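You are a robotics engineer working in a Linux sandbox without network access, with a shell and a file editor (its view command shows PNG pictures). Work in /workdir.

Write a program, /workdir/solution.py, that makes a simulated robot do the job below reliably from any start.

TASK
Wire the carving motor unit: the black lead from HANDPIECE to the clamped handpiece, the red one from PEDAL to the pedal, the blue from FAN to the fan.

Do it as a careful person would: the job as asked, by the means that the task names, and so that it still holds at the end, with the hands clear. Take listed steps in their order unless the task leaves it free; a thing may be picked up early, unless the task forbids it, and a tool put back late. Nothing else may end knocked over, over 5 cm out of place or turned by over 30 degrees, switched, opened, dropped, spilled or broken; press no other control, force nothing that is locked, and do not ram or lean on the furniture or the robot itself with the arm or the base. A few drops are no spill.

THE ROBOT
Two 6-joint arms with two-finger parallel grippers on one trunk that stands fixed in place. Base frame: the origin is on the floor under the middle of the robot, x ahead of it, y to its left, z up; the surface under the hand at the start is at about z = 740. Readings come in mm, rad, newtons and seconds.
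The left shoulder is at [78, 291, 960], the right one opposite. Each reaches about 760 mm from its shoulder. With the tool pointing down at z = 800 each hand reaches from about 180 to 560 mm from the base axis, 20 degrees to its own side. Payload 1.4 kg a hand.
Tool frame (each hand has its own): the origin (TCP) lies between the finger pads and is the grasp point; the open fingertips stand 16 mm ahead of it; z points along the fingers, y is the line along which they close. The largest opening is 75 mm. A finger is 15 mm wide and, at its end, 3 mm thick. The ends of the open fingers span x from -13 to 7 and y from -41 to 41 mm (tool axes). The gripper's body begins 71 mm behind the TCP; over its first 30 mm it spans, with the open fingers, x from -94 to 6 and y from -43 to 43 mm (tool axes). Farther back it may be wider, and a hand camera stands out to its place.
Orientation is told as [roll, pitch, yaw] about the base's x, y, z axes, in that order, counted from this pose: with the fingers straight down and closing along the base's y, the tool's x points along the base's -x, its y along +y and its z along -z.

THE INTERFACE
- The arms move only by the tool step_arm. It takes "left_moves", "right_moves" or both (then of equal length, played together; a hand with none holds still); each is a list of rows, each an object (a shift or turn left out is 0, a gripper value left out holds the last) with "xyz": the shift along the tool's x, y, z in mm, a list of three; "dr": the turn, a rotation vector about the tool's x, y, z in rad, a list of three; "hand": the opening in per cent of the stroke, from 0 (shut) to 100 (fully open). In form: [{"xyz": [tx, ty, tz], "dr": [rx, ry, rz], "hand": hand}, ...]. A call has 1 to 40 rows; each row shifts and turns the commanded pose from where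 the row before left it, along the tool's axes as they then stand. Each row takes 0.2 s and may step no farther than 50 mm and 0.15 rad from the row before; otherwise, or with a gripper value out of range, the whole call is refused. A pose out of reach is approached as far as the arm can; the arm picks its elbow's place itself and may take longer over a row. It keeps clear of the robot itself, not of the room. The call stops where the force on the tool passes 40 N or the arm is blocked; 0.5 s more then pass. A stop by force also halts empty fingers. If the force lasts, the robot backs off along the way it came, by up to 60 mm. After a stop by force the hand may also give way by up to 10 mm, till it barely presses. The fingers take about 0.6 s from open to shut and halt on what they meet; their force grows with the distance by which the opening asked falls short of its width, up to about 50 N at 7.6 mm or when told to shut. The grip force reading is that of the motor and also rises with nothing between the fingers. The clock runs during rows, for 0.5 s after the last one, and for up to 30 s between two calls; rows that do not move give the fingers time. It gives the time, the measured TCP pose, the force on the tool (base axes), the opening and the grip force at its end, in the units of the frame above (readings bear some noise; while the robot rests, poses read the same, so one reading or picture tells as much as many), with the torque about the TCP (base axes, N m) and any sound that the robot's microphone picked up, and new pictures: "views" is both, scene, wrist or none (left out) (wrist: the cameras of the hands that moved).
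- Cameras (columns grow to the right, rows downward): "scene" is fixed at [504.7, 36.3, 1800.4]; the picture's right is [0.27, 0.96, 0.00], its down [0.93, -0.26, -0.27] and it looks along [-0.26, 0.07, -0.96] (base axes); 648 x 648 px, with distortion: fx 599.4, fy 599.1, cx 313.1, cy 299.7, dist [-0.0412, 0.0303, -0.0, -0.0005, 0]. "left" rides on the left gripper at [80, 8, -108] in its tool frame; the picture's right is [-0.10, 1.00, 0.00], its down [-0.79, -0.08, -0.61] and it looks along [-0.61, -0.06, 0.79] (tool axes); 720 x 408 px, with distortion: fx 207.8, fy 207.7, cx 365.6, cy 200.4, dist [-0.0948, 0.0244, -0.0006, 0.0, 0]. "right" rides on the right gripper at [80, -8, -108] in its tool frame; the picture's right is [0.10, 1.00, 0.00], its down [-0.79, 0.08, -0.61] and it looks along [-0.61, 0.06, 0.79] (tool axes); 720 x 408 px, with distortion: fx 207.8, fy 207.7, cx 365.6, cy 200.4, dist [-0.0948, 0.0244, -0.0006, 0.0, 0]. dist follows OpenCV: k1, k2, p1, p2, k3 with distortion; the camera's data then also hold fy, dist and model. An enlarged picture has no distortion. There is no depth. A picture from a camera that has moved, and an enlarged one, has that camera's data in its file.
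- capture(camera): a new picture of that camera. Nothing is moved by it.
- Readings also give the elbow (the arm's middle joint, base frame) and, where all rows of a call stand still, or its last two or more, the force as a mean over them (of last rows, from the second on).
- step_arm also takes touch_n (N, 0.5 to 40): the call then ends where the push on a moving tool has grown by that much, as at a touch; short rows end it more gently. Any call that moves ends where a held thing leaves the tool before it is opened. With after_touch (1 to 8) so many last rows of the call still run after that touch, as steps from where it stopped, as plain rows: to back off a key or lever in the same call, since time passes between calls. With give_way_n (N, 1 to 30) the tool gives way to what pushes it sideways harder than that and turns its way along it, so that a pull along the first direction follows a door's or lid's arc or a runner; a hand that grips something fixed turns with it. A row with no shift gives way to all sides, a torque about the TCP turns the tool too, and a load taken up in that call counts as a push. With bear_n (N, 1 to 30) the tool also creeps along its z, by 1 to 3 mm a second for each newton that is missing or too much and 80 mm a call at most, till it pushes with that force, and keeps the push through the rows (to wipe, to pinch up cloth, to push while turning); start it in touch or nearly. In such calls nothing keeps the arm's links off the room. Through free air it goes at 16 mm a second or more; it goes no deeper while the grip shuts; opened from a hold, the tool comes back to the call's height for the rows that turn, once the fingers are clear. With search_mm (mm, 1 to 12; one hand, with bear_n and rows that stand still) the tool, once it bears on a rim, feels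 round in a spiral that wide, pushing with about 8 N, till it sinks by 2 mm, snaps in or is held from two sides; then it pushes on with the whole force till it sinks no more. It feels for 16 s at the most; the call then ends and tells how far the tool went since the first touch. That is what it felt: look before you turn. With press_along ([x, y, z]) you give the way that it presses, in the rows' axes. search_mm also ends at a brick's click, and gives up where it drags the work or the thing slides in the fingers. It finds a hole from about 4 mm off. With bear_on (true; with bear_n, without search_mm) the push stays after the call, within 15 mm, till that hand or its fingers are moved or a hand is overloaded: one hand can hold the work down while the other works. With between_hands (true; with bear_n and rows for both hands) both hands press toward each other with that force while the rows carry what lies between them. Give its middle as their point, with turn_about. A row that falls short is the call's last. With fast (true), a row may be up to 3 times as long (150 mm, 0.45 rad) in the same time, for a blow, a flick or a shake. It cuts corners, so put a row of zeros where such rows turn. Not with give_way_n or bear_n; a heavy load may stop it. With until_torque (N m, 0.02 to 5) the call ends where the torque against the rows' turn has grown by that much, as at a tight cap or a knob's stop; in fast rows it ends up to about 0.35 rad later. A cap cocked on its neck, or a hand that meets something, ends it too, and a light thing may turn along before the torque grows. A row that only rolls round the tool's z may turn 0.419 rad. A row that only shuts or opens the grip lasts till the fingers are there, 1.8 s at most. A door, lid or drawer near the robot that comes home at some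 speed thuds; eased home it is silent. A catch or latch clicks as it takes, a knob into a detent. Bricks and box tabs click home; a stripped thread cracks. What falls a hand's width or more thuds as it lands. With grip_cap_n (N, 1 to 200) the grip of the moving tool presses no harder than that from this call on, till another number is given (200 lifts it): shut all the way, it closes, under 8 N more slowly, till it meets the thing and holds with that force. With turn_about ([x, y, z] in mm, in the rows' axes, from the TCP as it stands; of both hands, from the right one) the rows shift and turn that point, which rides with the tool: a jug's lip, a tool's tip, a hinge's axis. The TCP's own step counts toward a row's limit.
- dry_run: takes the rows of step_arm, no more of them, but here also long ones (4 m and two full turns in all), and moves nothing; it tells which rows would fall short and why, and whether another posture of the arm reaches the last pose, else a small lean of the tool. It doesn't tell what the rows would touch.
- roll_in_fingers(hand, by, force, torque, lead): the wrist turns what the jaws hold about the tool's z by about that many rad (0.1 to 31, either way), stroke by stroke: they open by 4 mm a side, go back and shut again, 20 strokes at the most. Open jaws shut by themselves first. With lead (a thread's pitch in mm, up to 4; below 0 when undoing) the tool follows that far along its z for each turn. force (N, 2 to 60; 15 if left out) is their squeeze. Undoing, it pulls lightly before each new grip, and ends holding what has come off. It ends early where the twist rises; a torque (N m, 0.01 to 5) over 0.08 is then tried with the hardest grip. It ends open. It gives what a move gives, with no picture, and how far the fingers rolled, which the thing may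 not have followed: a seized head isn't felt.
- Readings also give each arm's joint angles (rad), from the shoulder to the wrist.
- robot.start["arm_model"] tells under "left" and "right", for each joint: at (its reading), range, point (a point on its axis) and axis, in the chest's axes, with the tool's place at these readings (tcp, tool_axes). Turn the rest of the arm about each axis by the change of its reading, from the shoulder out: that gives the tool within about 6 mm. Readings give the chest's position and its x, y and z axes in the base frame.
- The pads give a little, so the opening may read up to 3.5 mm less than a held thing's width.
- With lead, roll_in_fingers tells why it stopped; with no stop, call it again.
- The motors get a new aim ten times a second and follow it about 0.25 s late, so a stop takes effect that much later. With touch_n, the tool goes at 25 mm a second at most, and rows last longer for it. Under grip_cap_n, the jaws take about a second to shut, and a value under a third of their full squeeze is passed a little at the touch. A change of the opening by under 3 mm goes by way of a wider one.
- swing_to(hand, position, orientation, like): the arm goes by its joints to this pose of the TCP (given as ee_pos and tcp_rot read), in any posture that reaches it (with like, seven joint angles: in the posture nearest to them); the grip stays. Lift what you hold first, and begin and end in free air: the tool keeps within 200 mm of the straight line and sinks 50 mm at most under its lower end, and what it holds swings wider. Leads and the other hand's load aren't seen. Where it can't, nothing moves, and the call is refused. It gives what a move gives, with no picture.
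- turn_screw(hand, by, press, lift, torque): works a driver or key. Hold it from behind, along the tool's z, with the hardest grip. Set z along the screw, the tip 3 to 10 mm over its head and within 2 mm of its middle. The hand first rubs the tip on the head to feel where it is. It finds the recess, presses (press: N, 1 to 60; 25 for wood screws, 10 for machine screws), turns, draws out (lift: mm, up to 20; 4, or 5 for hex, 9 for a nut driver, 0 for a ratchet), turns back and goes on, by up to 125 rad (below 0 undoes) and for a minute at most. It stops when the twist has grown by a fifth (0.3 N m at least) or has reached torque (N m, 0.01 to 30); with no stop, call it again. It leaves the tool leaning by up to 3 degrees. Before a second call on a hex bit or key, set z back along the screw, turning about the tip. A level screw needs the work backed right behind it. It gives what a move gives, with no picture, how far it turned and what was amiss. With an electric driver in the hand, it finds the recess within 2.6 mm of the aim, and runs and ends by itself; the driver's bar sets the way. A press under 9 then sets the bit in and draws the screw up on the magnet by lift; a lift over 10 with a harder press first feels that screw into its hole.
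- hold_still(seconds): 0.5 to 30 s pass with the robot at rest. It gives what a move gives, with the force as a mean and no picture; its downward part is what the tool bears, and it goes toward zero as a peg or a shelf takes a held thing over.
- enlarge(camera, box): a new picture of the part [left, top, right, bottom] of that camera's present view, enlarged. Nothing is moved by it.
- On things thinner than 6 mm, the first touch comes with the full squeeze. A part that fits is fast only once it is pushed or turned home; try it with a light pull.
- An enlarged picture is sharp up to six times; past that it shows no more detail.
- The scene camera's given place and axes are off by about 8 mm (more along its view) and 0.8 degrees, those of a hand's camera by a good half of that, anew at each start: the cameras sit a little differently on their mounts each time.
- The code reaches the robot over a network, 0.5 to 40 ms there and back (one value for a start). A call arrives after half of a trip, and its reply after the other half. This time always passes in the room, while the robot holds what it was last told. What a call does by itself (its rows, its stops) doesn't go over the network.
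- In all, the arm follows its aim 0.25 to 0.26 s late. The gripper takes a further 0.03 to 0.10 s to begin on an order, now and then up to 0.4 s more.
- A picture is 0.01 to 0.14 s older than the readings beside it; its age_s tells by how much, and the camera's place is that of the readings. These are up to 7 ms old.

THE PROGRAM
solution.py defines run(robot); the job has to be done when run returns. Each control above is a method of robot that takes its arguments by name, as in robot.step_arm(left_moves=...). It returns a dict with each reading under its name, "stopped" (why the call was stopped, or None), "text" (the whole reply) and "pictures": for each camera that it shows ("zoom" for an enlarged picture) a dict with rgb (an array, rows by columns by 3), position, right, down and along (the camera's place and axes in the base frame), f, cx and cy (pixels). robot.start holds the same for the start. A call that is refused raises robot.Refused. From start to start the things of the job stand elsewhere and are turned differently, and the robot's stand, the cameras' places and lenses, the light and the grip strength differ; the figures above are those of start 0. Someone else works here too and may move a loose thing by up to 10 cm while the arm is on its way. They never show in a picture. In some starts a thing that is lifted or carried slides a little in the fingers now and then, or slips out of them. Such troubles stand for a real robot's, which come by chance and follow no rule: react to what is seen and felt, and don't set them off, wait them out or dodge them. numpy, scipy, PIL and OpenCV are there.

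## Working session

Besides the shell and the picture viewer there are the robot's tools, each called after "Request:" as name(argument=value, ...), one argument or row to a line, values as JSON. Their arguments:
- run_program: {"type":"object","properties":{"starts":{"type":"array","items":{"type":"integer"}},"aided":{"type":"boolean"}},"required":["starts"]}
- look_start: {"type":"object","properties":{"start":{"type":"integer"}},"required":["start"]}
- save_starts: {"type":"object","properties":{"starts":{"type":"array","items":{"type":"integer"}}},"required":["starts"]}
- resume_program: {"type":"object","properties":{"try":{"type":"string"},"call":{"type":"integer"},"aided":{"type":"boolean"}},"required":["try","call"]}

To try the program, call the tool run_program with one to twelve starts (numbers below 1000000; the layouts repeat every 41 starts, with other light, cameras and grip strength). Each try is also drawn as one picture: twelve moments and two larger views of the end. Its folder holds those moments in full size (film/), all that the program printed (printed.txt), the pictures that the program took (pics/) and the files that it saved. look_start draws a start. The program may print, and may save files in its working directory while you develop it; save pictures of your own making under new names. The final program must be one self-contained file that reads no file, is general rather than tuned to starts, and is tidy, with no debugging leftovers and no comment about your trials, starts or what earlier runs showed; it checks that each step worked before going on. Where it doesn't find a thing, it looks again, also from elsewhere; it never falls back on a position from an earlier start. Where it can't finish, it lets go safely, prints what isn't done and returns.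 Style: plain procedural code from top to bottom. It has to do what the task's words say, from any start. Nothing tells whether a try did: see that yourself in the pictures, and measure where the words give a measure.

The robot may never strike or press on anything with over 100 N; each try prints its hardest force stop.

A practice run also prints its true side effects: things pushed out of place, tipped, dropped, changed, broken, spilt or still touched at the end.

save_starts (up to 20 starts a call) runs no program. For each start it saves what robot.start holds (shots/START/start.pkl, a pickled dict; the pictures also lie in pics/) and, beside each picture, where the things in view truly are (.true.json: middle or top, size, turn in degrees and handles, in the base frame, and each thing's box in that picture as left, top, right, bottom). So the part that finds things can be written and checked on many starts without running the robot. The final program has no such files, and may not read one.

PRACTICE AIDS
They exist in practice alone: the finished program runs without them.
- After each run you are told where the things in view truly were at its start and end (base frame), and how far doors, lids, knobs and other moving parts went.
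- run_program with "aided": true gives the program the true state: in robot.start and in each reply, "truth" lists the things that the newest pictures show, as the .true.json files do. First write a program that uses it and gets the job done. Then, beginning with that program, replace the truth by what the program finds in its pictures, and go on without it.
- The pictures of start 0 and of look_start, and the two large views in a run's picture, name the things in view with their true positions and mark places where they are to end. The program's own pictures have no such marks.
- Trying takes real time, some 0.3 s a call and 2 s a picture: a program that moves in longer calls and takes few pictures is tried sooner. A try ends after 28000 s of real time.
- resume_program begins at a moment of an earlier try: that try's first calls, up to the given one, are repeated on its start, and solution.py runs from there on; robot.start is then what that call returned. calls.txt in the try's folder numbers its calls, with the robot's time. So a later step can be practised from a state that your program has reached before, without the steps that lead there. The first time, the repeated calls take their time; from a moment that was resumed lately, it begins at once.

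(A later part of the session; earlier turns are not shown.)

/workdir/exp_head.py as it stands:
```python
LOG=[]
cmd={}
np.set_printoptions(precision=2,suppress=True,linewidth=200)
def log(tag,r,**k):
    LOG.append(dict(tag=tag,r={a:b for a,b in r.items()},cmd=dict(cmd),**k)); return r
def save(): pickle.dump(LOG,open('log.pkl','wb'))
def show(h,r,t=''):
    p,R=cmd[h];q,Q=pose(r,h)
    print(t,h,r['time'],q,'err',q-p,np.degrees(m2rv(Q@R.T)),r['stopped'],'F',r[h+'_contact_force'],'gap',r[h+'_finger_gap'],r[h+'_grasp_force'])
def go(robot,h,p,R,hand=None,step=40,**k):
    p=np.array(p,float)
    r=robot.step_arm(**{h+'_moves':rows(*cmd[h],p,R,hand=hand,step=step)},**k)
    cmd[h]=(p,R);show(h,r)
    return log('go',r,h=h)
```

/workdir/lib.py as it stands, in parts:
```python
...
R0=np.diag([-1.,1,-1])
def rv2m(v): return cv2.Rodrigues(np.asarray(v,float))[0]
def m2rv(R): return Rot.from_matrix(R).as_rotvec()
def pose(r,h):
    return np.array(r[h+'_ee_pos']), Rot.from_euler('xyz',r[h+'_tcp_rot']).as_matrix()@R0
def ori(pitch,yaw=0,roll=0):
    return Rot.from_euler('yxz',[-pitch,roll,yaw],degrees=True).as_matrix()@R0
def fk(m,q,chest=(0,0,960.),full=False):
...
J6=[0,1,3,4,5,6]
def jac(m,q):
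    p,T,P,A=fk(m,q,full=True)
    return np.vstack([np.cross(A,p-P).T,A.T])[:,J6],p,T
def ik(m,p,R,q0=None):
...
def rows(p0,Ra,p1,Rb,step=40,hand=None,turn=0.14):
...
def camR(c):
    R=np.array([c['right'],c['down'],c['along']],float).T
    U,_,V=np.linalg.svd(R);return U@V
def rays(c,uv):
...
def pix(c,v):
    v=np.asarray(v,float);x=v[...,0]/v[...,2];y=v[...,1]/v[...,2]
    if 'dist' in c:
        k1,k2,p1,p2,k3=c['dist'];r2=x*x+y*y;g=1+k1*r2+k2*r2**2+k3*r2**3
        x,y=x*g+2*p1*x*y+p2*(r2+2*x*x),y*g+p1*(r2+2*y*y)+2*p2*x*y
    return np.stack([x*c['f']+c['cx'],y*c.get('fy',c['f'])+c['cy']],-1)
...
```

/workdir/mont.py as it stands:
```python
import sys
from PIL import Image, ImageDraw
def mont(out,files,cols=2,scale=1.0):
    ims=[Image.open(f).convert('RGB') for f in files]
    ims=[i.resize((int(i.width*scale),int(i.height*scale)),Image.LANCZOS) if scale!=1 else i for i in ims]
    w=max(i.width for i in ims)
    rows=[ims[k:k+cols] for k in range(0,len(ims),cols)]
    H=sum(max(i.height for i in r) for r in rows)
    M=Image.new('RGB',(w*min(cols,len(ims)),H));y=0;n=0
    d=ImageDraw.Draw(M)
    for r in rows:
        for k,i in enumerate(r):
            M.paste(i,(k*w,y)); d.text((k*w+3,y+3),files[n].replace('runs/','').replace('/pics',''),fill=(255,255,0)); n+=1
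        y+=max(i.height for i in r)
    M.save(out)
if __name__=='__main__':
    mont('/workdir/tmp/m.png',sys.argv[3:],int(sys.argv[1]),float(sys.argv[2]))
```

```bash
cd /workdir; cat > t6.py <<'EOF'
from lib import *
np.set_printoptions(precision=2,suppress=True,linewidth=200)
V,T,M=pickle.load(open('tmp/tracks.pkl','rb'))
Rs,Ps,X,cnt=pickle.load(open('tmp/ba.pkl','rb'))
K=18
def model(x,v):
    h=v['h'];a=x[:K] if h=='left' else x[K:2*K]
    q=np.array(v['r'][h+'_joint angles']);p0,T0=fk(M[h],q);q2=q.copy();q2[J6]+=np.radians(a[:6]);p1,T1=fk(M[h],q2)
    B=rv2m(np.radians(a[12:15]));o=np.array(M[h]['point'][0])+[0,0,960]
    p1=B@(p1-o)+o+a[15:18];T1=B@T1
    D=T1@T0.T
    return D@(v['p']-p0)+p1+T1@a[6:9], T1@rv2m(np.radians(a[9:12]))@T0.T@camR(v['c'])
def res(x,raw=False):
    o=[]
    for i,v in enumerate(V):
        p,R=model(x,v)
        e=np.r_[(Ps[i]-[250,0,900])*(1+x[-1]/100)+[250,0,900]+x[-4:-1]-p,np.degrees(m2rv(Rs[i]@R.T))]
        o.append(e if raw else e*np.r_[[min(1,cnt[i]/40)]*3,[4]*3])
    return np.array(o) if raw else np.r_[np.ravel(o),x[:2*K]/np.tile([2,2,2,4,4,4,3,3,3,.4,.4,.4,1,1,1,4,4,4],2)]
s=least_squares(res,np.zeros(2*K+4),loss='soft_l1');x=s.x
print(x[:K],x[K:2*K],x[2*K:],sep='\n');print(np.sqrt(np.diag(np.linalg.inv(s.jac.T@s.jac)))[:K])
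for i,e in enumerate(res(x,True)):
    v=V[i];J,_,_=jac(M[v['h']],v['r'][v['h']+'_joint angles'])
    if cnt[i]>12:print(i,int(cnt[i]),e[:3],np.linalg.solve(J[3:,3:],e[3:]))
EOF
python3 t6.py
```

```text
[-0.38  1.74 -0.77  0.34 -0.59 -5.1   1.42 -2.5  -8.38 -0.04  0.19  0.1  -0.28 -0.97  0.09 -5.32 -2.58 -0.54]
[ 1.13  0.31  0.57  2.11  3.66 -2.54 -2.84 -1.36 -1.31 -0.13  0.06  0.03  0.06 -1.08  0.25  5.32  2.58  0.54]
[-2.94 -0.39  5.18  1.52]
[0.91 0.35 0.45 0.4  0.16 0.43 1.34 1.38 1.55 0.12 0.09 0.41 0.11 0.14 0.9  6.14 3.79 3.36]
0 118 [0.43 1.91 0.48] [-0.31 -0.08  0.01]
1 114 [-0.45  1.92 -1.09] [-0.26 -0.07 -0.03]
2 82 [-0.22  3.98 -1.04] [-0.16 -0.11 -0.05]
3 61 [-0.53  4.62  0.22] [ 0.06 -0.03 -0.1 ]
4 33 [0.71 2.36 0.15] [0.14 0.2  0.06]
5 15 [ 1.05  3.01 -2.38] [0.12 0.12 0.04]
7 14 [ 0.73  0.66 -2.56] [ 0.19 -0.17 -0.21]
11 16 [-6.95 -1.68  0.24] [ 0.16 -0.04  0.1 ]
12 15 [ 0.93  2.13 -1.54] [ 0.08  0.09 -0.  ]
14 77 [-0.24 -2.97 -0.28] [-0.03  0.01 -0.01]
15 87 [ 0.21 -1.52  0.03] [ 0.05 -0.01 -0.07]
16 51 [ 0.64 -1.44 -0.52] [0.12 0.17 0.  ]
17 53 [1.23 0.5  0.98] [ 0.38 -0.11  0.07]
18 64 [-0.36 -2.06  0.97] [ 0.25 -0.17 -0.07]
19 71 [-1.05 -5.52  1.05] [ 0.16 -0.05 -0.02]
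20 28 [-1.68 -7.68 -0.07] [-0.22 -0.   -0.07]
22 15 [ 6.45 -3.01 -0.64] [0.14 0.6  0.49]
24 14 [-4.7  -3.41  0.93] [-0.06 -0.31  0.23]
26 24 [ 0.46 -1.32 -0.42] [-0.23  0.21 -0.15]
27 115 [0.72 1.41 0.51] [-0.46  0.04  0.15]
28 121 [-0.93 -1.69 -0.95] [-0.35 -0.09 -0.01]
29 133 [-0.14  0.11 -0.3 ] [-0.37 -0.05 -0.07]
30 67 [0.26 1.87 1.15] [-0.27  0.06 -0.06]
31 66 [ 1.8  -0.24 -0.12] [-0.27 -0.39 -0.13]
32 41 [0.09 4.4  0.61] [0.05 0.27 0.19]
33 16 [ 0.37  1.28 -0.42] [0.17 0.36 0.25]
35 13 [ 2.04 -2.17  1.72] [ 0.3  -0.01 -0.22]
36 15 [ 1.61 -0.09  0.97] [-0.01 -0.05  0.02]
37 13 [0.61 0.53 1.09] [ 0.18  0.17 -0.18]
42 53 [ 1.21  0.06 -0.09] [-0.14  0.02 -0.06]
43 77 [ 0.13 -0.11  0.2 ] [-0.03 -0.1  -0.14]
44 60 [-0.52 -1.65  0.38] [-0.02 -0.22 -0.23]
45 59 [-1.18 -0.36 -0.15] [-0.11 -0.09 -0.31]
46 53 [-0.23  0.4   0.68] [ 0.22 -0.36 -0.11]
47 35 [-0.97 -0.78  0.33] [ 0.22 -0.28 -0.04]
48 29 [ 0.46  1.47 -0.9 ] [-0.02 -0.02 -0.01]
49 15 [ 0.45  0.19 -1.91] [0.03 0.04 0.11]
50 15 [ 1.78  2.21 -0.38] [0.21 0.28 0.21]
54 27 [ 1.93  2.17 -0.93] [ 0.03  0.39 -0.16]
55 111 [-0.99 -2.65 -0.52] [-0.48  0.01  0.16]
```

```bash
cd /workdir; cat > exp.py <<'EOF'
def run(robot):
    r=log('start',robot.start)
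    for h in('left','right'): cmd[h]=pose(r,h)
    M=r['arm_model']
    print(robot.dry_run(left_moves=[{'xyz':[0,0,10]}]))
    print(robot.dry_run(left_moves=[{'xyz':[-900,0,10]}])['text'])
    go(robot,'right',[330,-200,900],ori(20,45))
    h='left'
    go(robot,h,[380,150,850],ori(42,0),hand=30)
    p,R=cmd[h]
    r=robot.swing_to(hand=h,position=p.tolist(),orientation=Rot.from_matrix(R@R0).as_euler('xyz').tolist());show(h,r,'swing')
    q0,_,_=ik(M[h],p,R,r[h+'_joint angles'])
    for d in [0,10,20,30,40,50,60,50,40,30,20,10,0,-10,-20,-30,-40,-50,-45,-40,-30,-20,-10,0,3,6,9,12]:
        q=q0.copy();q[J6]+=d/1000*np.array([1,1,-1,1,1,1])
        p,R=fk(M[h],q)
        r=robot.step_arm(left_moves=rows(*cmd[h],p,R)+[{}]*2);cmd[h]=(p,R)
        qq,_,_=ik(M[h],*pose(r,h),q)
        print(d,r['time'],(qq-q0)[J6]*1000*[1,1,-1,1,1,1],r[h+'_contact_force'])
    go(robot,h,[360,150,880],ori(42,0),hand=20)
    go(robot,'right',[350,40,860],ori(42,90),hand=100)
    robot.hold_still(seconds=1)
    log('z',robot.step_arm(left_moves=[{}],right_moves=[{}],views='both'))
    log('z',robot.enlarge(camera='right',box=[200,110,520,290]))
    save()
EOF
cat lib.py exp_head.py exp.py > solution.py
```

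```text
(no output)
```

Request:
run_program(
  starts=[0],
  aided=true,
)

```text
start 0: the program ran to its end; ended at 42 s after 38 calls; force stops 0; side effects: none; picture: runs/004_start0/film.png
truly, at the start (base frame, mm): red lead middle [308.0, -14.0, 743.0]; red plug middle [330.0, 215.0, 747.0], turned -1.0 degrees; red plug middle [287.0, -243.0, 747.0], turned 16.0 degrees; blue lead middle [368.0, 225.0, 743.0]; blue plug middle [312.0, 448.0, 747.0], turned 104.0 degrees; blue plug middle [425.0, 2.0, 748.0], turned -75.0 degrees; black lead middle [406.0, -18.0, 743.0]; black plug middle [420.0, 211.0, 747.0], turned 97.0 degrees; black plug middle [395.0, -248.0, 747.0], turned 79.0 degrees; carving motor unit middle [521.0, 110.0, 800.0], turned -90.0 degrees; clamped handpiece middle [504.0, -100.0, 772.0], turned -90.0 degrees; dust fan middle [529.0, 370.0, 837.0], turned -90.0 degrees; speed pedal middle [516.0, -240.0, 765.0], turned -90.0 degrees
truly, at the end (base frame, mm): red lead middle [308.0, -14.0, 743.0]; red plug middle [330.0, 215.0, 747.0], turned -1.0 degrees; red plug middle [287.0, -243.0, 747.0], turned 16.0 degrees; blue lead middle [368.0, 225.0, 743.0]; blue plug middle [312.0, 448.0, 747.0], turned 104.0 degrees; blue plug middle [425.0, 2.0, 748.0], turned -75.0 degrees; black lead middle [406.0, -18.0, 743.0]; black plug middle [420.0, 211.0, 747.0], turned 97.0 degrees; black plug middle [395.0, -248.0, 747.0], turned 79.0 degrees; carving motor unit middle [521.0, 110.0, 800.0], turned -90.0 degrees; clamped handpiece middle [504.0, -100.0, 772.0], turned -90.0 degrees; dust fan middle [529.0, 370.0, 837.0], turned -90.0 degrees; speed pedal middle [516.0, -240.0, 765.0], turned -90.0 degrees
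oulder); short by 805.0 mm and 0.0 rad; no clear posture reaches the last pose from here)
 right 2.2 [ 328.  -199.4  896.7] err [-2.   0.6 -3.3] [-1.04  0.91 -1.44] None F [3.0, 1.2, -0.1] gap 75.0 0.0
 left 4.0 [368.3 154.8 845.9] err [-11.7   4.8  -4.1] [0.3  3.78 0.37] None F [1.4, 0.6, 1.8] gap 22.2 0.0
swing left 4.7 [381.  149.7 853.2] err [ 1.  -0.3  3.2] [-0.9   0.39  0.52] None F [1.9, 0.4, 1.8] gap 22.2 0.0
0 5.8 [ -7.5   -6.86  11.23  19.93 -12.59  12.27] [1.2, 0.8, 1.5]
10 7.0 [ 0.07 -4.03 10.96 18.29 -5.07 13.16] [-0.9, 2.2, 1.6]
20 8.1 [11.17  8.45  9.6  15.17  4.26 13.3 ] [-1.9, 1.8, 0.7]
30 9.2 [21.46 18.64 16.81 18.07 13.28 19.4 ] [-1.9, 3.3, 0.1]
40 10.4 [33.4  25.39 24.26 27.6  27.77 23.37] [-1.9, 3.2, -0.4]
50 11.5 [44.67 38.87 37.33 37.12 40.74 41.63] [-1.4, 2.6, -0.3]
60 12.6 [52.41 40.28 37.98 38.87 44.93 46.94] [-2.6, 3.0, 1.3]
50 13.8 [49.61 40.52 39.53 43.71 42.69 45.34] [-1.8, 2.4, -0.2]
40 14.9 [45.79 40.21 39.26 43.86 45.02 45.54] [-0.1, -1.2, 0.4]
30 16.0 [38.41 40.31 40.2  44.03 41.68 44.96] [1.7, -2.2, -0.6]
20 17.3 [28.45 39.18 33.14 38.3  31.68 35.85] [2.1, -3.7, -1.2]
10 18.4 [20.89 28.75 21.61 27.41 27.33 26.57] [2.4, -2.9, -0.5]
0 19.6 [14.69 21.44 14.48 21.98 17.26 13.76] [2.1, -2.4, -1.3]
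-10 20.7 [-2.51 11.06  2.91  5.32 -1.42  1.34] [3.2, -2.9, -0.6]
-20 21.8 [-8.38  1.67 -9.79 -8.18 -5.36 -5.1 ] [3.8, -3.3, 0.4]
-30 23.0 [-16.35 -11.65 -18.83 -15.21 -11.89 -12.71] [3.0, -3.0, -0.9]
-40 24.1 [-34.73 -22.45 -26.08 -19.15 -33.53 -32.54] [1.7, -3.3, -1.2]
-50 25.2 [-42.74 -31.75 -37.34 -29.88 -40.55 -38.38] [1.9, -3.5, -0.8]
-45 26.4 [-42.61 -31.26 -36.79 -29.79 -40.47 -38.27] [2.0, -2.5, -0.1]
-40 27.5 [-38.44 -31.51 -37.02 -32.47 -41.44 -39.04] [-0.1, 1.3, -1.0]
-30 28.6 [-36.51 -30.91 -36.76 -32.32 -40.23 -37.46] [-0.3, 0.7, 0.1]
-20 29.8 [-23.52 -30.68 -35.97 -31.94 -27.4  -30.25] [-2.5, 2.8, 0.7]
-10 30.9 [-22.77 -30.11 -34.79 -31.12 -26.93 -29.63] [-2.0, 3.9, 0.4]
0 32.0 [-10.01 -14.73 -13.41  -9.43 -12.67 -11.18] [-1.9, 2.9, 0.0]
3 33.2 [ -4.77 -12.85 -13.55  -9.94  -9.45  -6.78] [-2.9, 3.4, 0.2]
6 34.3 [ -2.51 -13.38 -13.46  -8.67  -8.06  -4.88] [-2.3, 2.5, -0.8]
9 35.5 [  2.05  -7.58 -13.24  -9.18  -2.48  -1.95] [-2.0, 2.8, -0.1]
12 36.6 [ 3.19 -7.72 -9.91 -6.27 -3.61 -1.3 ] [-2.7, 3.4, -0.3]
 left 37.8 [359.3 151.  877. ] err [-0.7  1.  -3. ] [-0.17  0.17 -0.38] None F [-0.3, 0.5, -1.1] gap 15.3 0.1
 right 39.8 [349.2  32.7 860.1] err [-0.8 -7.3  0.1] [-1.48  0.55 -1.94] None F [-3.3, -2.2, 1.0] gap 75.0 0.0
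```

```bash
cd /workdir; d=$(ls -d runs/* | tail -1); echo $d; head -8 $d/printed.txt | cut -c1-500; ls $d/pics; cd $d/pics; python3 /workdir/mont.py 2 1 $(ls *.png | tail -4)
```

```text
runs/004_start0
{'stopped': None, 'text': 'every row is in reach', 'every row is in reach': '', 'truth': [{'name': 'red lead', 'centre': [308.0, -14.0, 743.0], 'corners': [[289.0, -220.0, 747.0], [289.0, -220.0, 747.0], [327.0, 192.0, 747.0], [327.0, 192.0, 747.0]], 'top_z': 747.0}, {'name': 'red plug', 'centre': [330.0, 215.0, 747.0], 'size': [15.0, 15.0, 50.0], 'yaw': -1.0, 'tilt': 90, 'foot_top_z': [740.0, 755.0]}, {'name': 'red plug', 'centre': [287.0, -243.0, 747.0], 'size': [15.0, 15.0, 50.0], 'yaw': 16.0
left hand would fall short: row 1 (row 1: joint 4 at its end (1 is at the shoulder); short by 805.0 mm and 0.0 rad; no clear posture reaches the last pose from here)
 right 2.2 [ 328.  -199.4  896.7] err [-2.   0.6 -3.3] [-1.04  0.91 -1.44] None F [3.0, 1.2, -0.1] gap 75.0 0.0
 left 4.0 [368.3 154.8 845.9] err [-11.7   4.8  -4.1] [0.3  3.78 0.37] None F [1.4, 0.6, 1.8] gap 22.2 0.0
swing left 4.7 [381.  149.7 853.2] err [ 1.  -0.3  3.2] [-0.9   0.39  0.52] None F [1.9, 0.4, 1.8] gap 22.2 0.0
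0 5.8 [ -7.5   -6.86  11.23  19.93 -12.59  12.27] [1.2, 0.8, 1.5]
10 7.0 [ 0.07 -4.03 10.96 18.29 -5.07 13.16] [-0.9, 2.2, 1.6]
20 8.1 [11.17  8.45  9.6  15.17  4.26 13.3 ] [-1.9, 1.8, 0.7]
000_left.json
000_left.png
000_right.json
000_right.png
000_scene.json
000_scene.png
044_left.json
044_left.png
044_right.json
044_right.png
044_scene.json
044_scene.png
045_zoom.json
045_zoom.png
```

View /workdir/tmp/m.png

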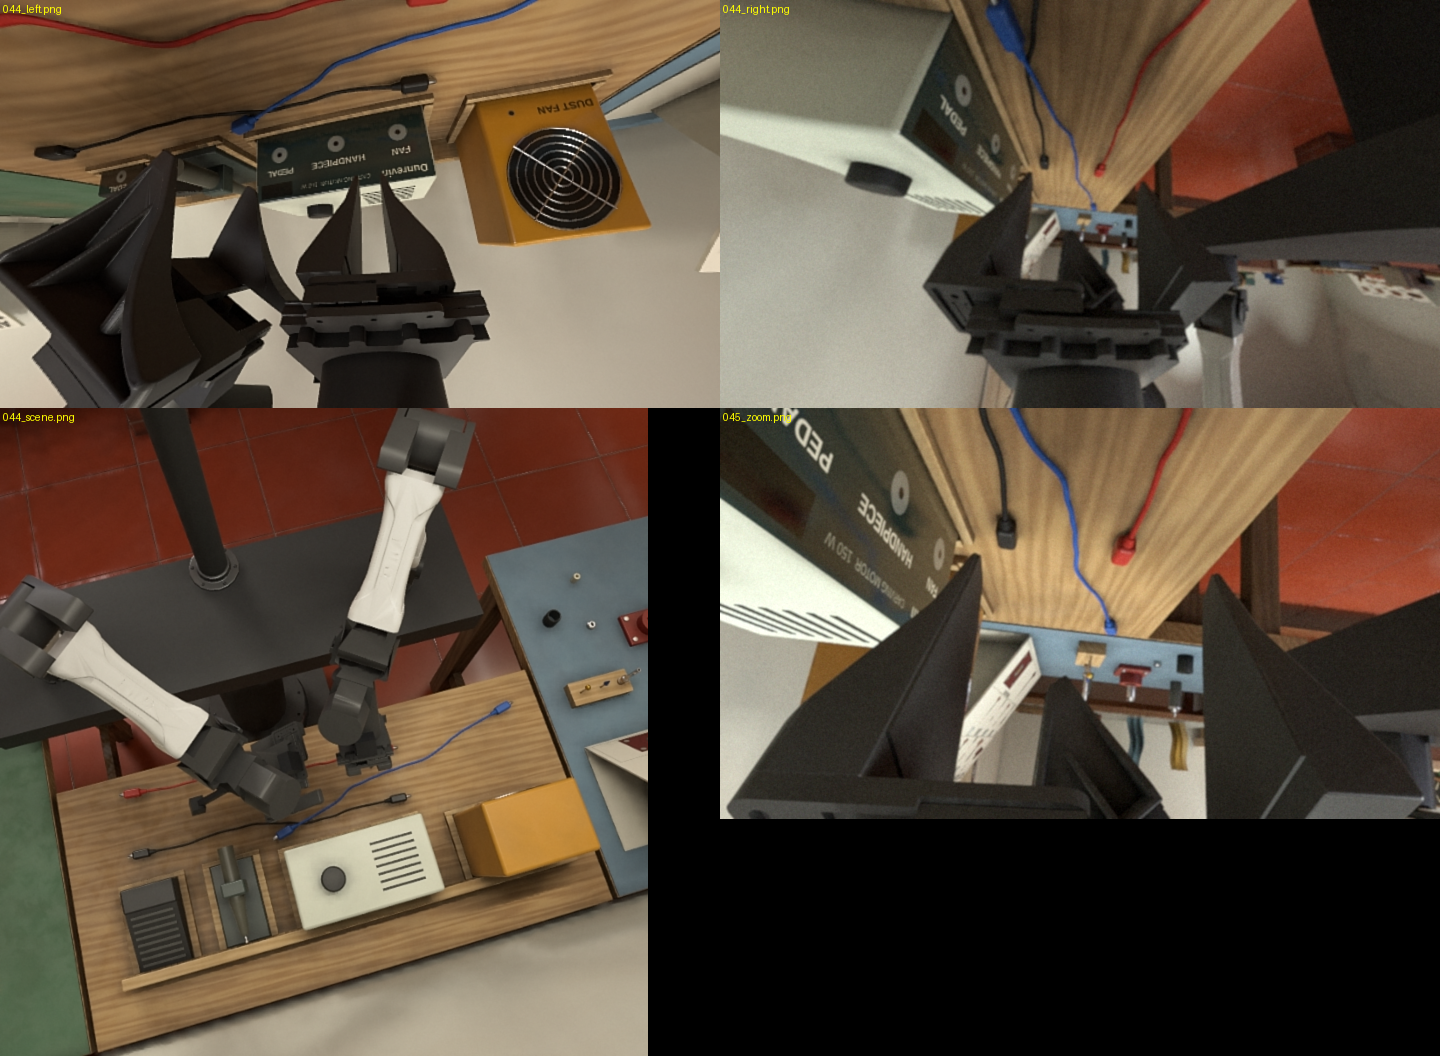

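```bash
cd /workdir; cat > exp_head2.py <<'EOF'
CAL={'left':np.array([-0.38,1.74,-0.77,0.34,-0.59,-5.1,1.42,-2.5,-8.38,-0.04,0.19,0.1,-0.28,-0.97,0.09,-5.32,-2.58,-0.54]),
'right':np.array([1.13,0.31,0.57,2.11,3.66,-2.54,-2.84,-1.36,-1.31,-0.13,0.06,0.03,0.06,-1.08,0.25,5.32,2.58,0.54])}
G={}
DB=np.array([9,18,0,14,14,12,12])/1000
def tfk(h,q):
    M=G['M'];a=CAL[h];q2=np.array(q,float);q2[J6]+=np.radians(a[:6]);p1,T1=fk(M[h],q2)
    B=rv2m(np.radians(a[12:15]));o=np.array(M[h]['point'][0])+[0,0,960]
    return B@(p1-o)+o+a[15:18],B@T1
def tik(h,p,R):
    M=G['M'];a=CAL[h];B=rv2m(np.radians(a[12:15]));o=np.array(M[h]['point'][0])+[0,0,960]
    q,e,m=ik(M[h],B.T@(np.array(p)-o-a[15:18])+o,B.T@R,G['q'][h]);q[J6]-=np.radians(a[:6])
    if e>1e-3 or m<0.06:print('IK trouble',h,p,e,m)
    return q
def upd(r):
    G['r']=r
    for h in('left','right'):G['q'][h]=ik(G['M'][h],*pose(r,h),r[h+'_joint angles'])[0]
    return r
def init(robot):
    r=log('start',robot.start);G['M']=r['arm_model'] if 'arm_model' in r else pickle.load(open('/workdir/shots/0/start.pkl','rb'))['arm_model'];G['q']={};G['robot']=robot;upd(r)
    for h in('left','right'): cmd[h]=pose(r,h)
def tshow(h,r,t=''):
    p,T=tfk(h,G['q'][h])
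    print(t,h,r['time'],p.round(1),Rot.from_matrix(T@R0).as_euler('yxz',degrees=True).round(1),r['stopped'],'F',r[h+'_contact_force'],'gap',r[h+'_finger_gap'],r[h+'_grasp_force'],[l for l in r['text'].split('\n') if not l.startswith(('time','left_','right_','chest','left joints','right joints'))])
def tgo(h,p,R,hand=None,step=40,it=1,rest=2,**k):
    qt=tik(h,p,R);r=None
    for n in range(it):
        d=qt-G['q'][h]
        if n==0: qc=qt+np.clip(d*3,-DB,DB)
        else:
            if np.linalg.norm(tfk(h,G['q'][h])[0]-p)<1.2:break
            lag=qc-G['q'][h]
            qc=np.where(np.abs(d)<0.002,qc,qt+np.sign(d)*np.maximum(lag*np.sign(d),0.8*DB))
        pc,Rc=fk(G['M'][h],qc)
        r=upd(G['robot'].step_arm(**{h+'_moves':rows(*cmd[h],pc,Rc,hand=hand,step=step)+[{}]*rest},**k));cmd[h]=(pc,Rc);log('go',r,h=h)
        tshow(h,r)
    return r
def tcam(h):
    a=CAL[h];p,T=tfk(h,G['q'][h]);s=1 if h=='left' else -1
    Rm=np.array([[-0.0975*s,0.9952,0],[-0.7862,-0.077*s,-0.613],[-0.610,-0.0598*s,0.790]]).T
    return p+T@(np.array([80,8*s,-108])+a[6:9]),T@rv2m(np.radians(a[9:12]))@Rm
WIDE=dict(f=207.8,fy=207.7,cx=365.6,cy=200.4,dist=[-0.0948,0.0244,-0.0006,0,0])
def zoom(h,X,z=6,tag='zoom'):
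    p,R=tcam(h);u,v=pix(WIDE,R.T@(np.array(X)-p));w,hh=360/z,204/z
    u=np.clip(u,w,720-w);v=np.clip(v,hh,408-hh)
    r=G['robot'].enlarge(camera=h,box=[int(u-w),int(v-hh),int(u+w),int(v+hh)])
    log(tag,r,h=h,q=G['q'][h].copy(),read=G['r'],X=X)
def szoom(X,z=6):
    c=LOG[0]['r']['pictures'].get('scene') or pickle.load(open('/workdir/shots/0/start.pkl','rb'))['pictures']['scene'];u,v=pix(c,camR(c).T@(np.array(X)-c['position']));w=324/z
    u=np.clip(u,w,648-w);v=np.clip(v,w,648-w)
    log('szoom',G['robot'].enlarge(camera='scene',box=[int(u-w),int(v-w),int(u+w),int(v+w)]))
def wide(h):
    log('wide',G['robot'].capture(camera=h),h=h,q=G['q'][h].copy(),read=G['r'])
EOF
cat > exp.py <<'EOF'
def run(robot):
    init(robot)
    S=[(449,-240,762),(425,-100,785),(459,40,775),(459,110,775),(459,180,775),(474,330,770)]
    tgo('left',[330,400,950],ori(10,0),hand=40)
    for y,z,ks in[(-240,820,[0,1]),(-130,840,[0,1,2]),(0,830,[1,2,3])]:
        tgo('right',[350,y,z],ori(42,0),hand=40,rest=4);wide('right')
        for k in ks:zoom('right',S[k],4,'s%d'%k)
    P=[287,-243,747]
    tgo('right',[287,-310,790],ori(0,-90),rest=4);wide('right');zoom('right',P,5,'plug')
    tgo('right',[330,-243,790],ori(30,0),rest=4);wide('right');zoom('right',P,4,'plug')
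    tgo('right',[330,-400,950],ori(10,0))
    for y,z,ks in[(330,830,[4,5]),(220,830,[3,4,5]),(100,830,[2,3,4]),(-20,830,[1,2,3])]:
        tgo('left',[370,y,z],ori(42,0),hand=40,rest=4);wide('left')
        for k in ks:zoom('left',S[k],4,'s%d'%k)
    P=[330,215,747]
    tgo('left',[380,215,790],ori(30,0),rest=4);wide('left');zoom('left',P,4,'plug')
    tgo('left',[390,215,790],ori(0,0),rest=4);wide('left');zoom('left',P,4,'plug')
    save()
EOF
cat lib.py exp_head.py exp_head2.py exp.py > solution.py
```

```text
(no output)
```

Request:
run_program(
  starts=[0],
  aided=true,
)

```text
start 0: the program ran to its end; ended at 34 s after 47 calls; force stops 0; side effects: mm unit is still touched; picture: runs/005_start0/film.png
truly, at the start (base frame, mm): red lead middle [308.0, -14.0, 743.0]; red plug middle [330.0, 215.0, 747.0], turned -1.0 degrees; red plug middle [287.0, -243.0, 747.0], turned 16.0 degrees; blue lead middle [368.0, 225.0, 743.0]; blue plug middle [312.0, 448.0, 747.0], turned 104.0 degrees; blue plug middle [425.0, 2.0, 748.0], turned -75.0 degrees; black lead middle [406.0, -18.0, 743.0]; black plug middle [420.0, 211.0, 747.0], turned 97.0 degrees; black plug middle [395.0, -248.0, 747.0], turned 79.0 degrees; carving motor unit middle [521.0, 110.0, 800.0], turned -90.0 degrees; clamped handpiece middle [504.0, -100.0, 772.0], turned -90.0 degrees; dust fan middle [529.0, 370.0, 837.0], turned -90.0 degrees; speed pedal middle [516.0, -240.0, 765.0], turned -90.0 degrees
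truly, at the end (base frame, mm): red lead middle [308.0, -14.0, 743.0]; red plug middle [330.0, 215.0, 747.0], turned -1.0 degrees; red plug middle [287.0, -243.0, 747.0], turned 16.0 degrees; blue lead middle [368.0, 225.0, 743.0]; blue plug middle [312.0, 448.0, 747.0], turned 104.0 degrees; blue plug middle [425.0, 2.0, 748.0], turned -75.0 degrees; black lead middle [406.0, -18.0, 743.0]; black plug middle [420.0, 211.0, 747.0], turned 97.0 degrees; black plug middle [395.0, -248.0, 747.0], turned 79.0 degrees; carving motor unit middle [522.0, 110.0, 800.0], turned -90.0 degrees; dust fan middle [529.0, 370.0, 837.0], turned -90.0 degrees; pierced panel middle [360.0, -650.0, 794.0], turned 0.0 degrees; speed pedal middle [516.0, -240.0, 765.0], turned -90.0 degrees; pierced panel middle [360.0, -680.0, 794.0], turned 0.0 degrees; clamped handpiece middle [504.0, -100.0, 772.0], turned -90.0 degrees; lantern post middle [243.0, -700.0, 810.0], turned 0.0 degrees
 left 2.4 [327.9 403.7 955.4] [-11.2   0.6   0.5] None F [-0.6, 0.1, 1.6] gap 30.3 0.1 []
 right 5.1 [ 351.3 -245.4  825.6] [-43.   -0.8  -1.3] None F [-1.0, 0.5, 0.8] gap 30.3 0.1 []
 right 7.3 [ 349.  -127.3  837.6] [-41.5  -0.3   0.2] None F [-2.2, -2.4, 0.2] gap 30.3 0.0 []
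 right 9.6 [347.2   3.1 829.4] [-41.7   0.1   0.5] None F [-1.2, -3.7, 0.6] gap 30.3 0.0 []
 right 13.7 [ 280.7 -309.2  791.5] [  0.1  -0.2 -91.6] None F [-1.7, 1.6, 0.6] gap 30.3 0.0 []
 right 17.7 [ 332.6 -243.7  791.1] [-30.9  -0.4  -0.3] None F [2.2, -0.9, 0.7] gap 30.3 0.0 []
 right 19.9 [ 330.2 -399.1  957. ] [-11.5  -0.6  -0.2] None F [-2.5, 3.0, -1.3] gap 30.3 0.0 []
 left 22.3 [371.2 328.1 835.8] [-42.8  -0.6  -0.7] None F [-0.2, 0.5, 1.3] gap 30.3 0.0 []
 left 24.3 [367.7 220.8 829. ] [-41.8   0.   -0.4] None F [-2.6, 1.2, 0.5] gap 30.3 0.0 []
 left 26.6 [367.6 100.8 826. ] [-41.9   0.   -0.5] None F [-3.2, 2.0, -0.6] gap 30.3 0.1 []
 left 28.9 [368.4 -20.4 831.4] [-41.9   0.   -0.3] None F [-1.7, 3.1, -0.2] gap 30.3 0.1 []
 left 31.8 [380.3 218.4 786.7] [-29.8   0.    0.3] None F [3.3, -1.2, -1.6] gap 30.3 0.1 []
 left 34.0 [397.3 212.9 799.3] [-1.4 -1.1  0. ] None F [-4.9, 0.0, 5.5] gap 30.3 0.0 []
```

```bash
cd /workdir; d=$(ls -d runs/* | tail -1); echo $d; cd $d/pics; python3 /workdir/mont.py 3 0.85 $(ls *zoom.png | sed -n '1p;2p;4p;7p;9p;10p;12p;14p;17p;22p;23p')
```

```text
runs/005_start0
```

View /workdir/tmp/m.png

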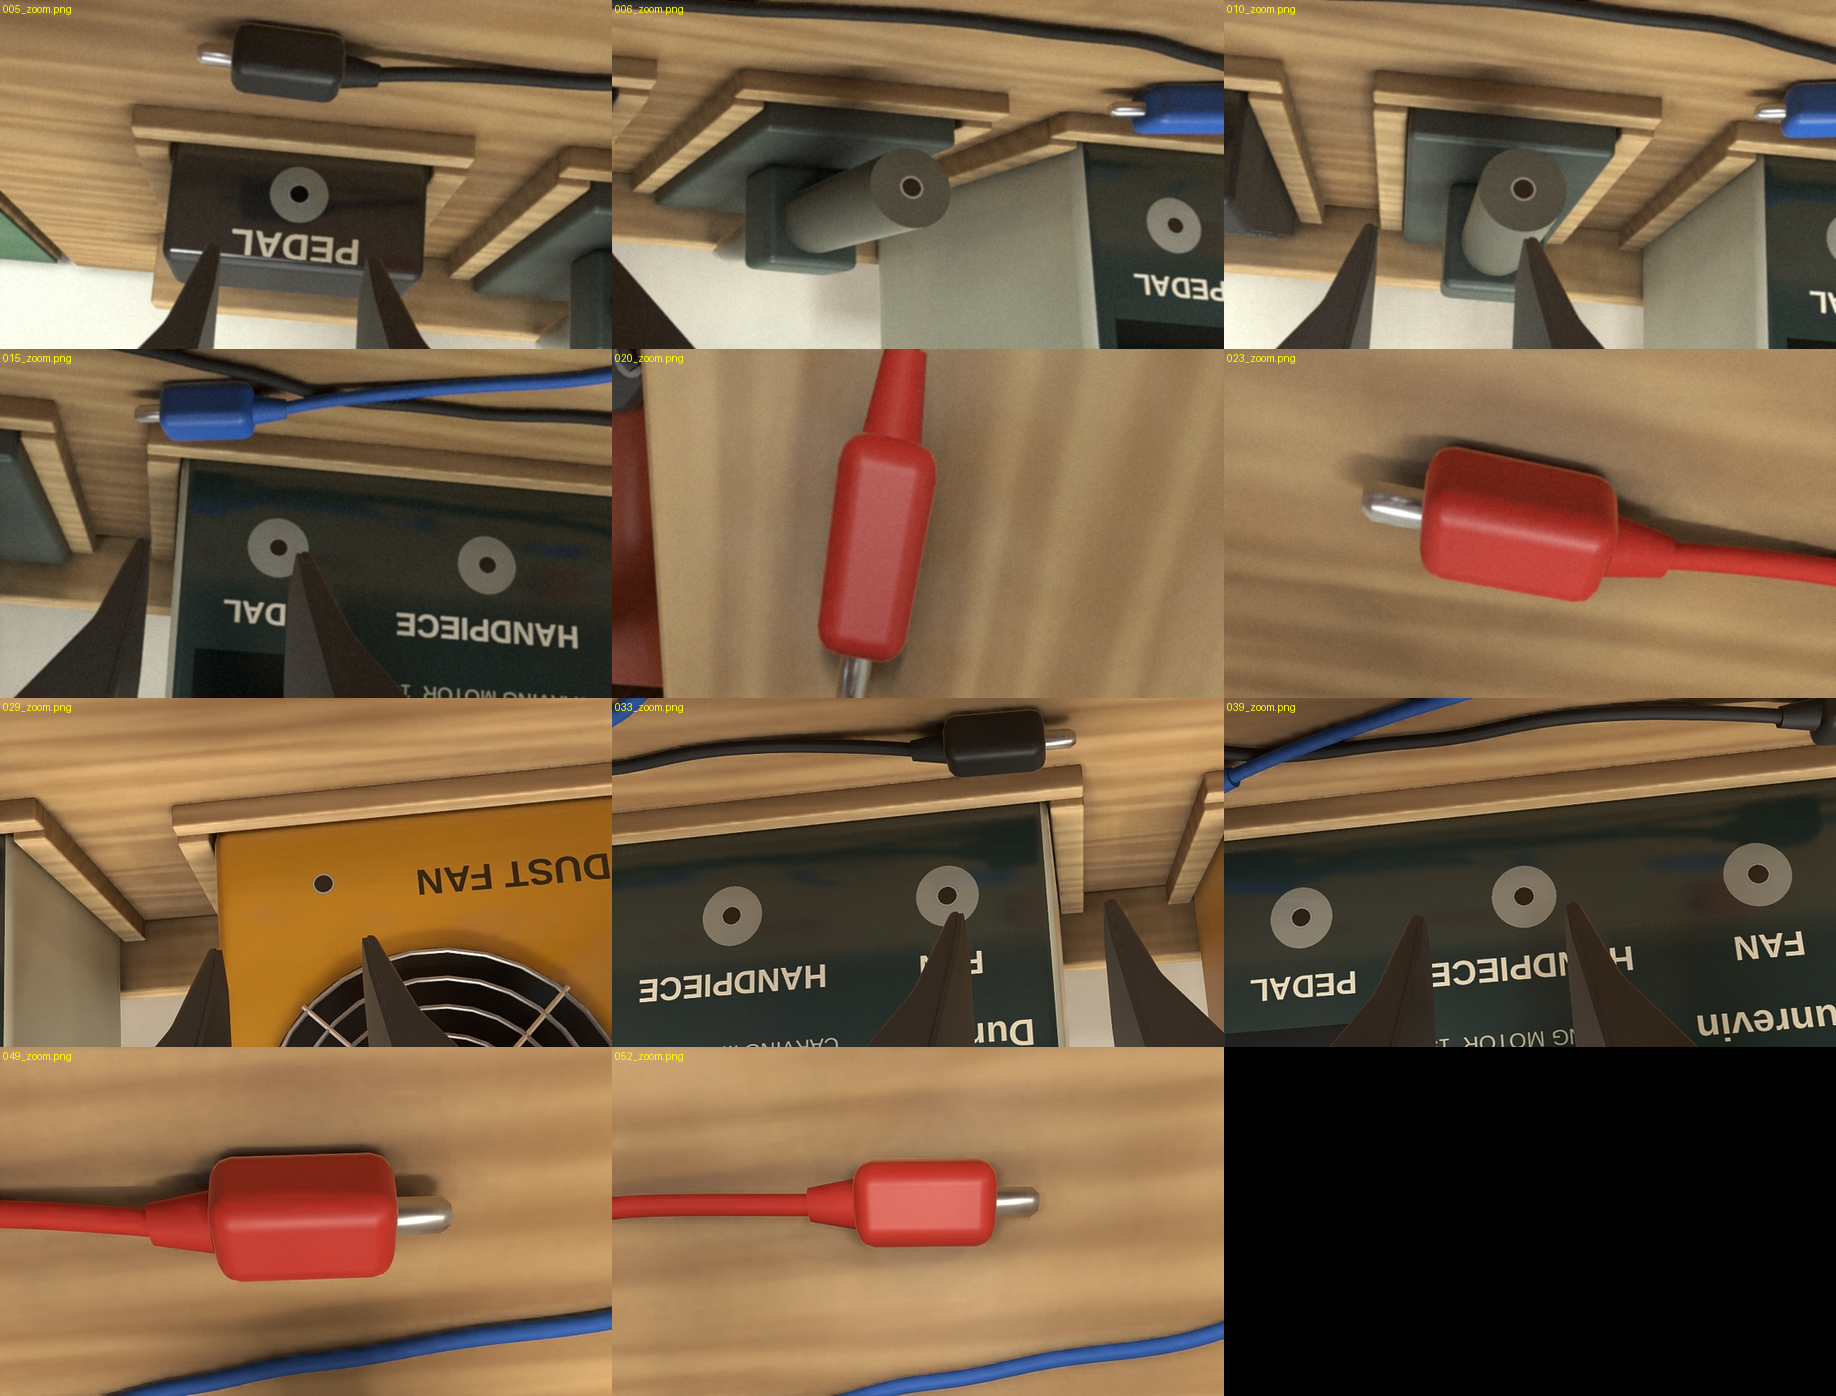

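```bash
cd /workdir; cat > t7.py <<'EOF'
from lib import *
exec(open('exp_head.py').read());exec(open('exp_head2.py').read())
L=pickle.load(open('runs/005_start0/log.pkl','rb'))
M=G['M']=L[0]['r']['arm_model']
# nominal mount
for h in('left','right'):
    A=[];B=[]
    for s in range(20):
        r=pickle.load(open(f'shots/{s}/start.pkl','rb'));p,T=pose(r,h);c=r['pictures'][h]
        A.append(T.T@(c['position']-p));B.append(T.T@camR(c))
    print(h,np.mean(A,0),np.std(A,0),np.array2string(np.mean(B,0).T,precision=4),np.std(B,0).max())
def warp(c,p,R,o,u,v,nu,nv):
    P=o+np.arange(-nu,nu+1)[None,:,None]*u+np.arange(-nv,nv+1)[:,None,None]*v
    m=pix(c,(P-p)@R).astype(np.float32)
    return cv2.remap(c['rgb'],m[...,0],m[...,1],cv2.INTER_LINEAR)
yy,xx=np.mgrid[-25:26,-25:26];rr=np.hypot(xx,yy)/5
tm=np.clip((rr-2.9)*5+.5,0,1).astype(np.float32)
obs=[];tiles=[]
for e in L:
    if e['tag'][0]!='s' or e['tag']=='start':continue
    h=e['h'];G['q']={h:e['q']};p,R=tcam(h);c=e['r']['pictures']['zoom'];X=np.array(e['X'],float)
    u=np.array([0,-.2,0]);v=np.array([0,0,-.2])
    W=warp(c,p,R,X,u,v,125,125)
    S=cv2.matchTemplate(cv2.cvtColor(W,cv2.COLOR_RGB2GRAY).astype(np.float32),tm,cv2.TM_CCOEFF_NORMED)
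    j,i=np.unravel_index(S.argmax(),S.shape)
    Y=X+(i-100)*u+(j-100)*v;d=R.T@(Y-p);d/=np.linalg.norm(d)
    print(e['tag'],h,Y,S.max().round(2))
    if S.max()>.8:obs.append((int(e['tag'][1]),h,e['q'],d,c))
    cv2.circle(W,(int(i)+25,int(j)+25),2,(0,255,0));tiles.append(W)
pickle.dump(obs,open('tmp/sock.pkl','wb'))
V,T,_=pickle.load(open('tmp/tracks.pkl','rb'))
S0=np.array([(449,-240,762),(425,-100,785),(458.5,40,775),(458.5,110,775),(458.5,180,775),(474,330,770)],float)
def res(x,raw=False):
    CAL['left']=x[:18];CAL['right']=x[18:36];S=S0+x[36:].reshape(6,3);o=[];o2=[]
    for k,h,q,d,c in obs:
        G['q']={h:q};p,R=tcam(h);w=S[k]-p;o.append(w-R@d*np.linalg.norm(w))
    for v in V:
        h=v['h'];G['q']={h:v['r'][h+'_joint angles']};o2.append(np.degrees(m2rv(v['R']@tcam(h)[1].T))*3)
    if raw:return np.array(o),S
    return np.r_[np.ravel(o)*2,np.ravel(o2),x[:36]/np.tile([2,2,2,4,4,4,3,3,3,.4,.4,.4,1,1,1,4,4,4],2),(x[36:].reshape(6,3)*[[.5,2,0],[.5,2,0],[1,0,0],[1,2,0],[1,0,0],[.1,0,0]]).ravel()]
s=least_squares(res,np.r_[CAL['left'],CAL['right'],np.zeros(18)],loss='soft_l1');o,S=res(s.x,True)
print(repr(s.x[:18]),repr(s.x[18:36]),S,o.T,sep='\n')
pickle.dump((CAL,S),open('tmp/cal0.pkl','wb'))
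EOF
python3 t7.py
```

```text
left [  79.81    7.79 -108.81] [0.49 0.42 0.25] [[-0.0975  0.9952  0.0002]
 [-0.7869 -0.077  -0.6122]
 [-0.6093 -0.0599  0.7907]] 0.0011591217563278952
right [  79.61   -7.82 -105.89] [0.52 0.27 0.71] [[ 0.0975  0.9952  0.0002]
 [-0.7871  0.0772 -0.612 ]
 [-0.6091  0.0595  0.7909]] 0.0011821421061365318
s0 right [ 449.  -242.6  766.4] 0.95
s1 right [425.  -97.6 788. ] 0.8
s0 right [ 449.  -244.8  765.6] 0.95
s1 right [ 425. -101.  787.] 0.8
s2 right [459.   35.6 782. ] 0.94
s1 right [ 425. -105.  788.] 0.85
s2 right [459.   31.  783.2] 0.94
s3 right [459.  111.4 783. ] 0.94
s4 left [459.  185.6 780. ] 0.86
s5 left [474.  336.8 771.6] 0.85
s3 left [459.  107.6 781.4] 0.87
s4 left [459.  187.4 781.2] 0.86
s5 left [474.  338.4 772.8] 0.85
s2 left [459.   28.  781.8] 0.86
s3 left [459.  108.  781.4] 0.86
s4 left [459.  188.2 781.2] 0.85
s1 left [ 425.  -106.2  786.8] 0.7
s2 left [459.   30.4 781.4] 0.85
s3 left [459.  111.  780.6] 0.85
array([-0.34,  1.46, -0.01,  0.18, -0.85, -4.84,  0.83, -1.8 , -0.95, -0.22,  0.14,  0.09, -0.17, -1.34,  0.08, -2.73, -3.53,  0.39])
array([ 1.1 ,  0.43,  0.94,  1.58,  3.72, -2.37, -1.16,  1.43,  0.87, -0.07,  0.12, -0.07,  0.02, -1.03,  0.25, 12.  ,  2.93, -0.39])
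[[ 449.52 -240.21  762.68]
 [ 425.09  -99.94  784.08]
 [ 458.24   31.91  779.26]
 [ 458.85  110.15  778.82]
 [ 458.2   188.23  778.84]
 [ 470.14  335.07  771.3 ]]
[[-0.09 -0.08  0.11  0.14  0.28 -0.   -0.01 -0.08  0.21  0.09 -0.14 -0.04 -0.02 -0.01  0.03 -0.03 -0.07  0.18]
 [ 0.34  0.   -0.1   0.01 -0.17 -0.07 -0.01  0.09  0.27  0.01 -0.33 -0.49  0.   -0.07  0.25  0.11  0.28 -0.17]
 [-0.29 -0.31  0.26  0.3   0.35 -0.02 -0.14 -0.19  0.01  0.13  0.02  0.05 -0.16 -0.05  0.   -0.08 -0.14  0.14]]
```

```bash
cd /workdir; sed -i 's/Rm=np.array(.*/Rm=np.array([[-0.0975*s,0.9952,0],[-0.787,-0.0771*s,-0.6121],[-0.6092,-0.0597*s,0.7908]]).T/' exp_head2.py; python3 t7.py | tail -12 | head -8; cat > t8.py <<'EOF'
from lib import *
exec(open('exp_head.py').read());exec(open('exp_head2.py').read())
L=pickle.load(open('runs/005_start0/log.pkl','rb'))
M=G['M']=L[0]['r']['arm_model']
C,S=pickle.load(open('tmp/cal0.pkl','rb'));CAL.update(C)
tiles=[]
for e in L:
    if e['tag']!='plug':continue
    h=e['h'];G['q']={h:e['q']};p,R=tcam(h);c=e['r']['pictures']['zoom'];X=np.array(e['X'],float)
    im=c['rgb'].astype(float);red=cv2.GaussianBlur((im[...,0]-im[...,1])/(im[...,0]+im[...,1]+5),(0,0),1)
    m=(red>0.33).astype(np.uint8)
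    cs=max(cv2.findContours(m,cv2.RETR_EXTERNAL,cv2.CHAIN_APPROX_NONE)[0],key=lambda k:cv2.pointPolygonTest(k,tuple(pix(c,R.T@(X-p))),True))[::3,0].astype(float)
    D=rays(c,cs)@R.T
    ts=np.linalg.norm(X-p)+np.arange(-25,25,.25)
    def sd(x):
        Q=rv2m([0,0,x[3]]);P=(p+D[:,None]*ts[None,:,None]-x[:3])@Q
        q=np.abs(P)-(x[4:7]/2-x[7]);return (np.linalg.norm(np.maximum(q,0),axis=2)+np.minimum(q.max(2),0)-x[7]).min(1)
    x=np.r_[X+[0,-2*np.sign(X[1]),.5],np.radians(85),28,15,15,3]
    for fs in (2,1,.3,.15):
        x=least_squares(lambda x:np.r_[sd(x),[(x[2]-747.5)*.3]*100],x,loss='cauchy',f_scale=fs).x
    print(x,np.median(np.abs(sd(x))),np.linalg.norm(X-p))
    ax=np.array([np.cos(x[3]),np.sin(x[3]),0])*np.sign(X[1]);w=np.cross(ax,x[:3]-p);w/=np.linalg.norm(w)
    P=x[:3]+np.arange(-350,351)[None,:,None]*ax*.1+np.arange(-120,121)[:,None,None]*w*.1
    mm=pix(c,(P-p)@R).astype(np.float32);W=cv2.remap(c['rgb'],mm[...,0],mm[...,1],cv2.INTER_LINEAR)
    for k in range(0,701,10):W[120-(8 if k%50==0 else 3):120,k]=(0,255,0)
    for k in range(0,241,10):W[k,545:555]=(0,255,0);W[k,195:205]=(0,255,0);W[k,20:30]=(0,255,0)
    tiles.append(W)
cv2.imwrite('tmp/m.png',np.vstack([np.hstack(tiles[:2]),np.hstack(tiles[2:])])[...,::-1])
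EOF
python3 t8.py
```

```text
s3 left [459.  111.  780.4] 0.85
array([-0.34,  1.41, -0.01,  0.22, -0.86, -4.84,  0.8 , -1.84, -0.89, -0.21,  0.08,  0.1 , -0.16, -1.34,  0.08, -2.67, -3.53,  0.38])
array([ 1.09,  0.38,  0.92,  1.65,  3.7 , -2.37, -1.25,  1.45,  1.02, -0.07,  0.06, -0.07,  0.01, -1.05,  0.25, 11.79,  2.98, -0.38])
[[ 449.61 -240.16  762.83]
 [ 425.03  -99.98  784.55]
 [ 458.23   31.96  779.43]
 [ 458.91  110.14  779.09]
 [ 458.14  188.23  778.93]
[ 287.32 -241.61  747.5     1.47   57.93   12.54   93.11   22.66] 0.1102306864072986 149.83273022898888
[ 47.9  -42.35 747.59   0.91 227.42 672.12   0.09   0.69] 0.024398573497261933 117.70426762879364
[ 321.84  201.23  747.5     1.36   59.49    0.07   33.05 -107.38] 0.01910796140541038 121.61750603413438
[325.85 192.69 747.5    1.6   73.75  11.23  27.11 -39.54] 1.0776859431052515 162.4821678114747
```

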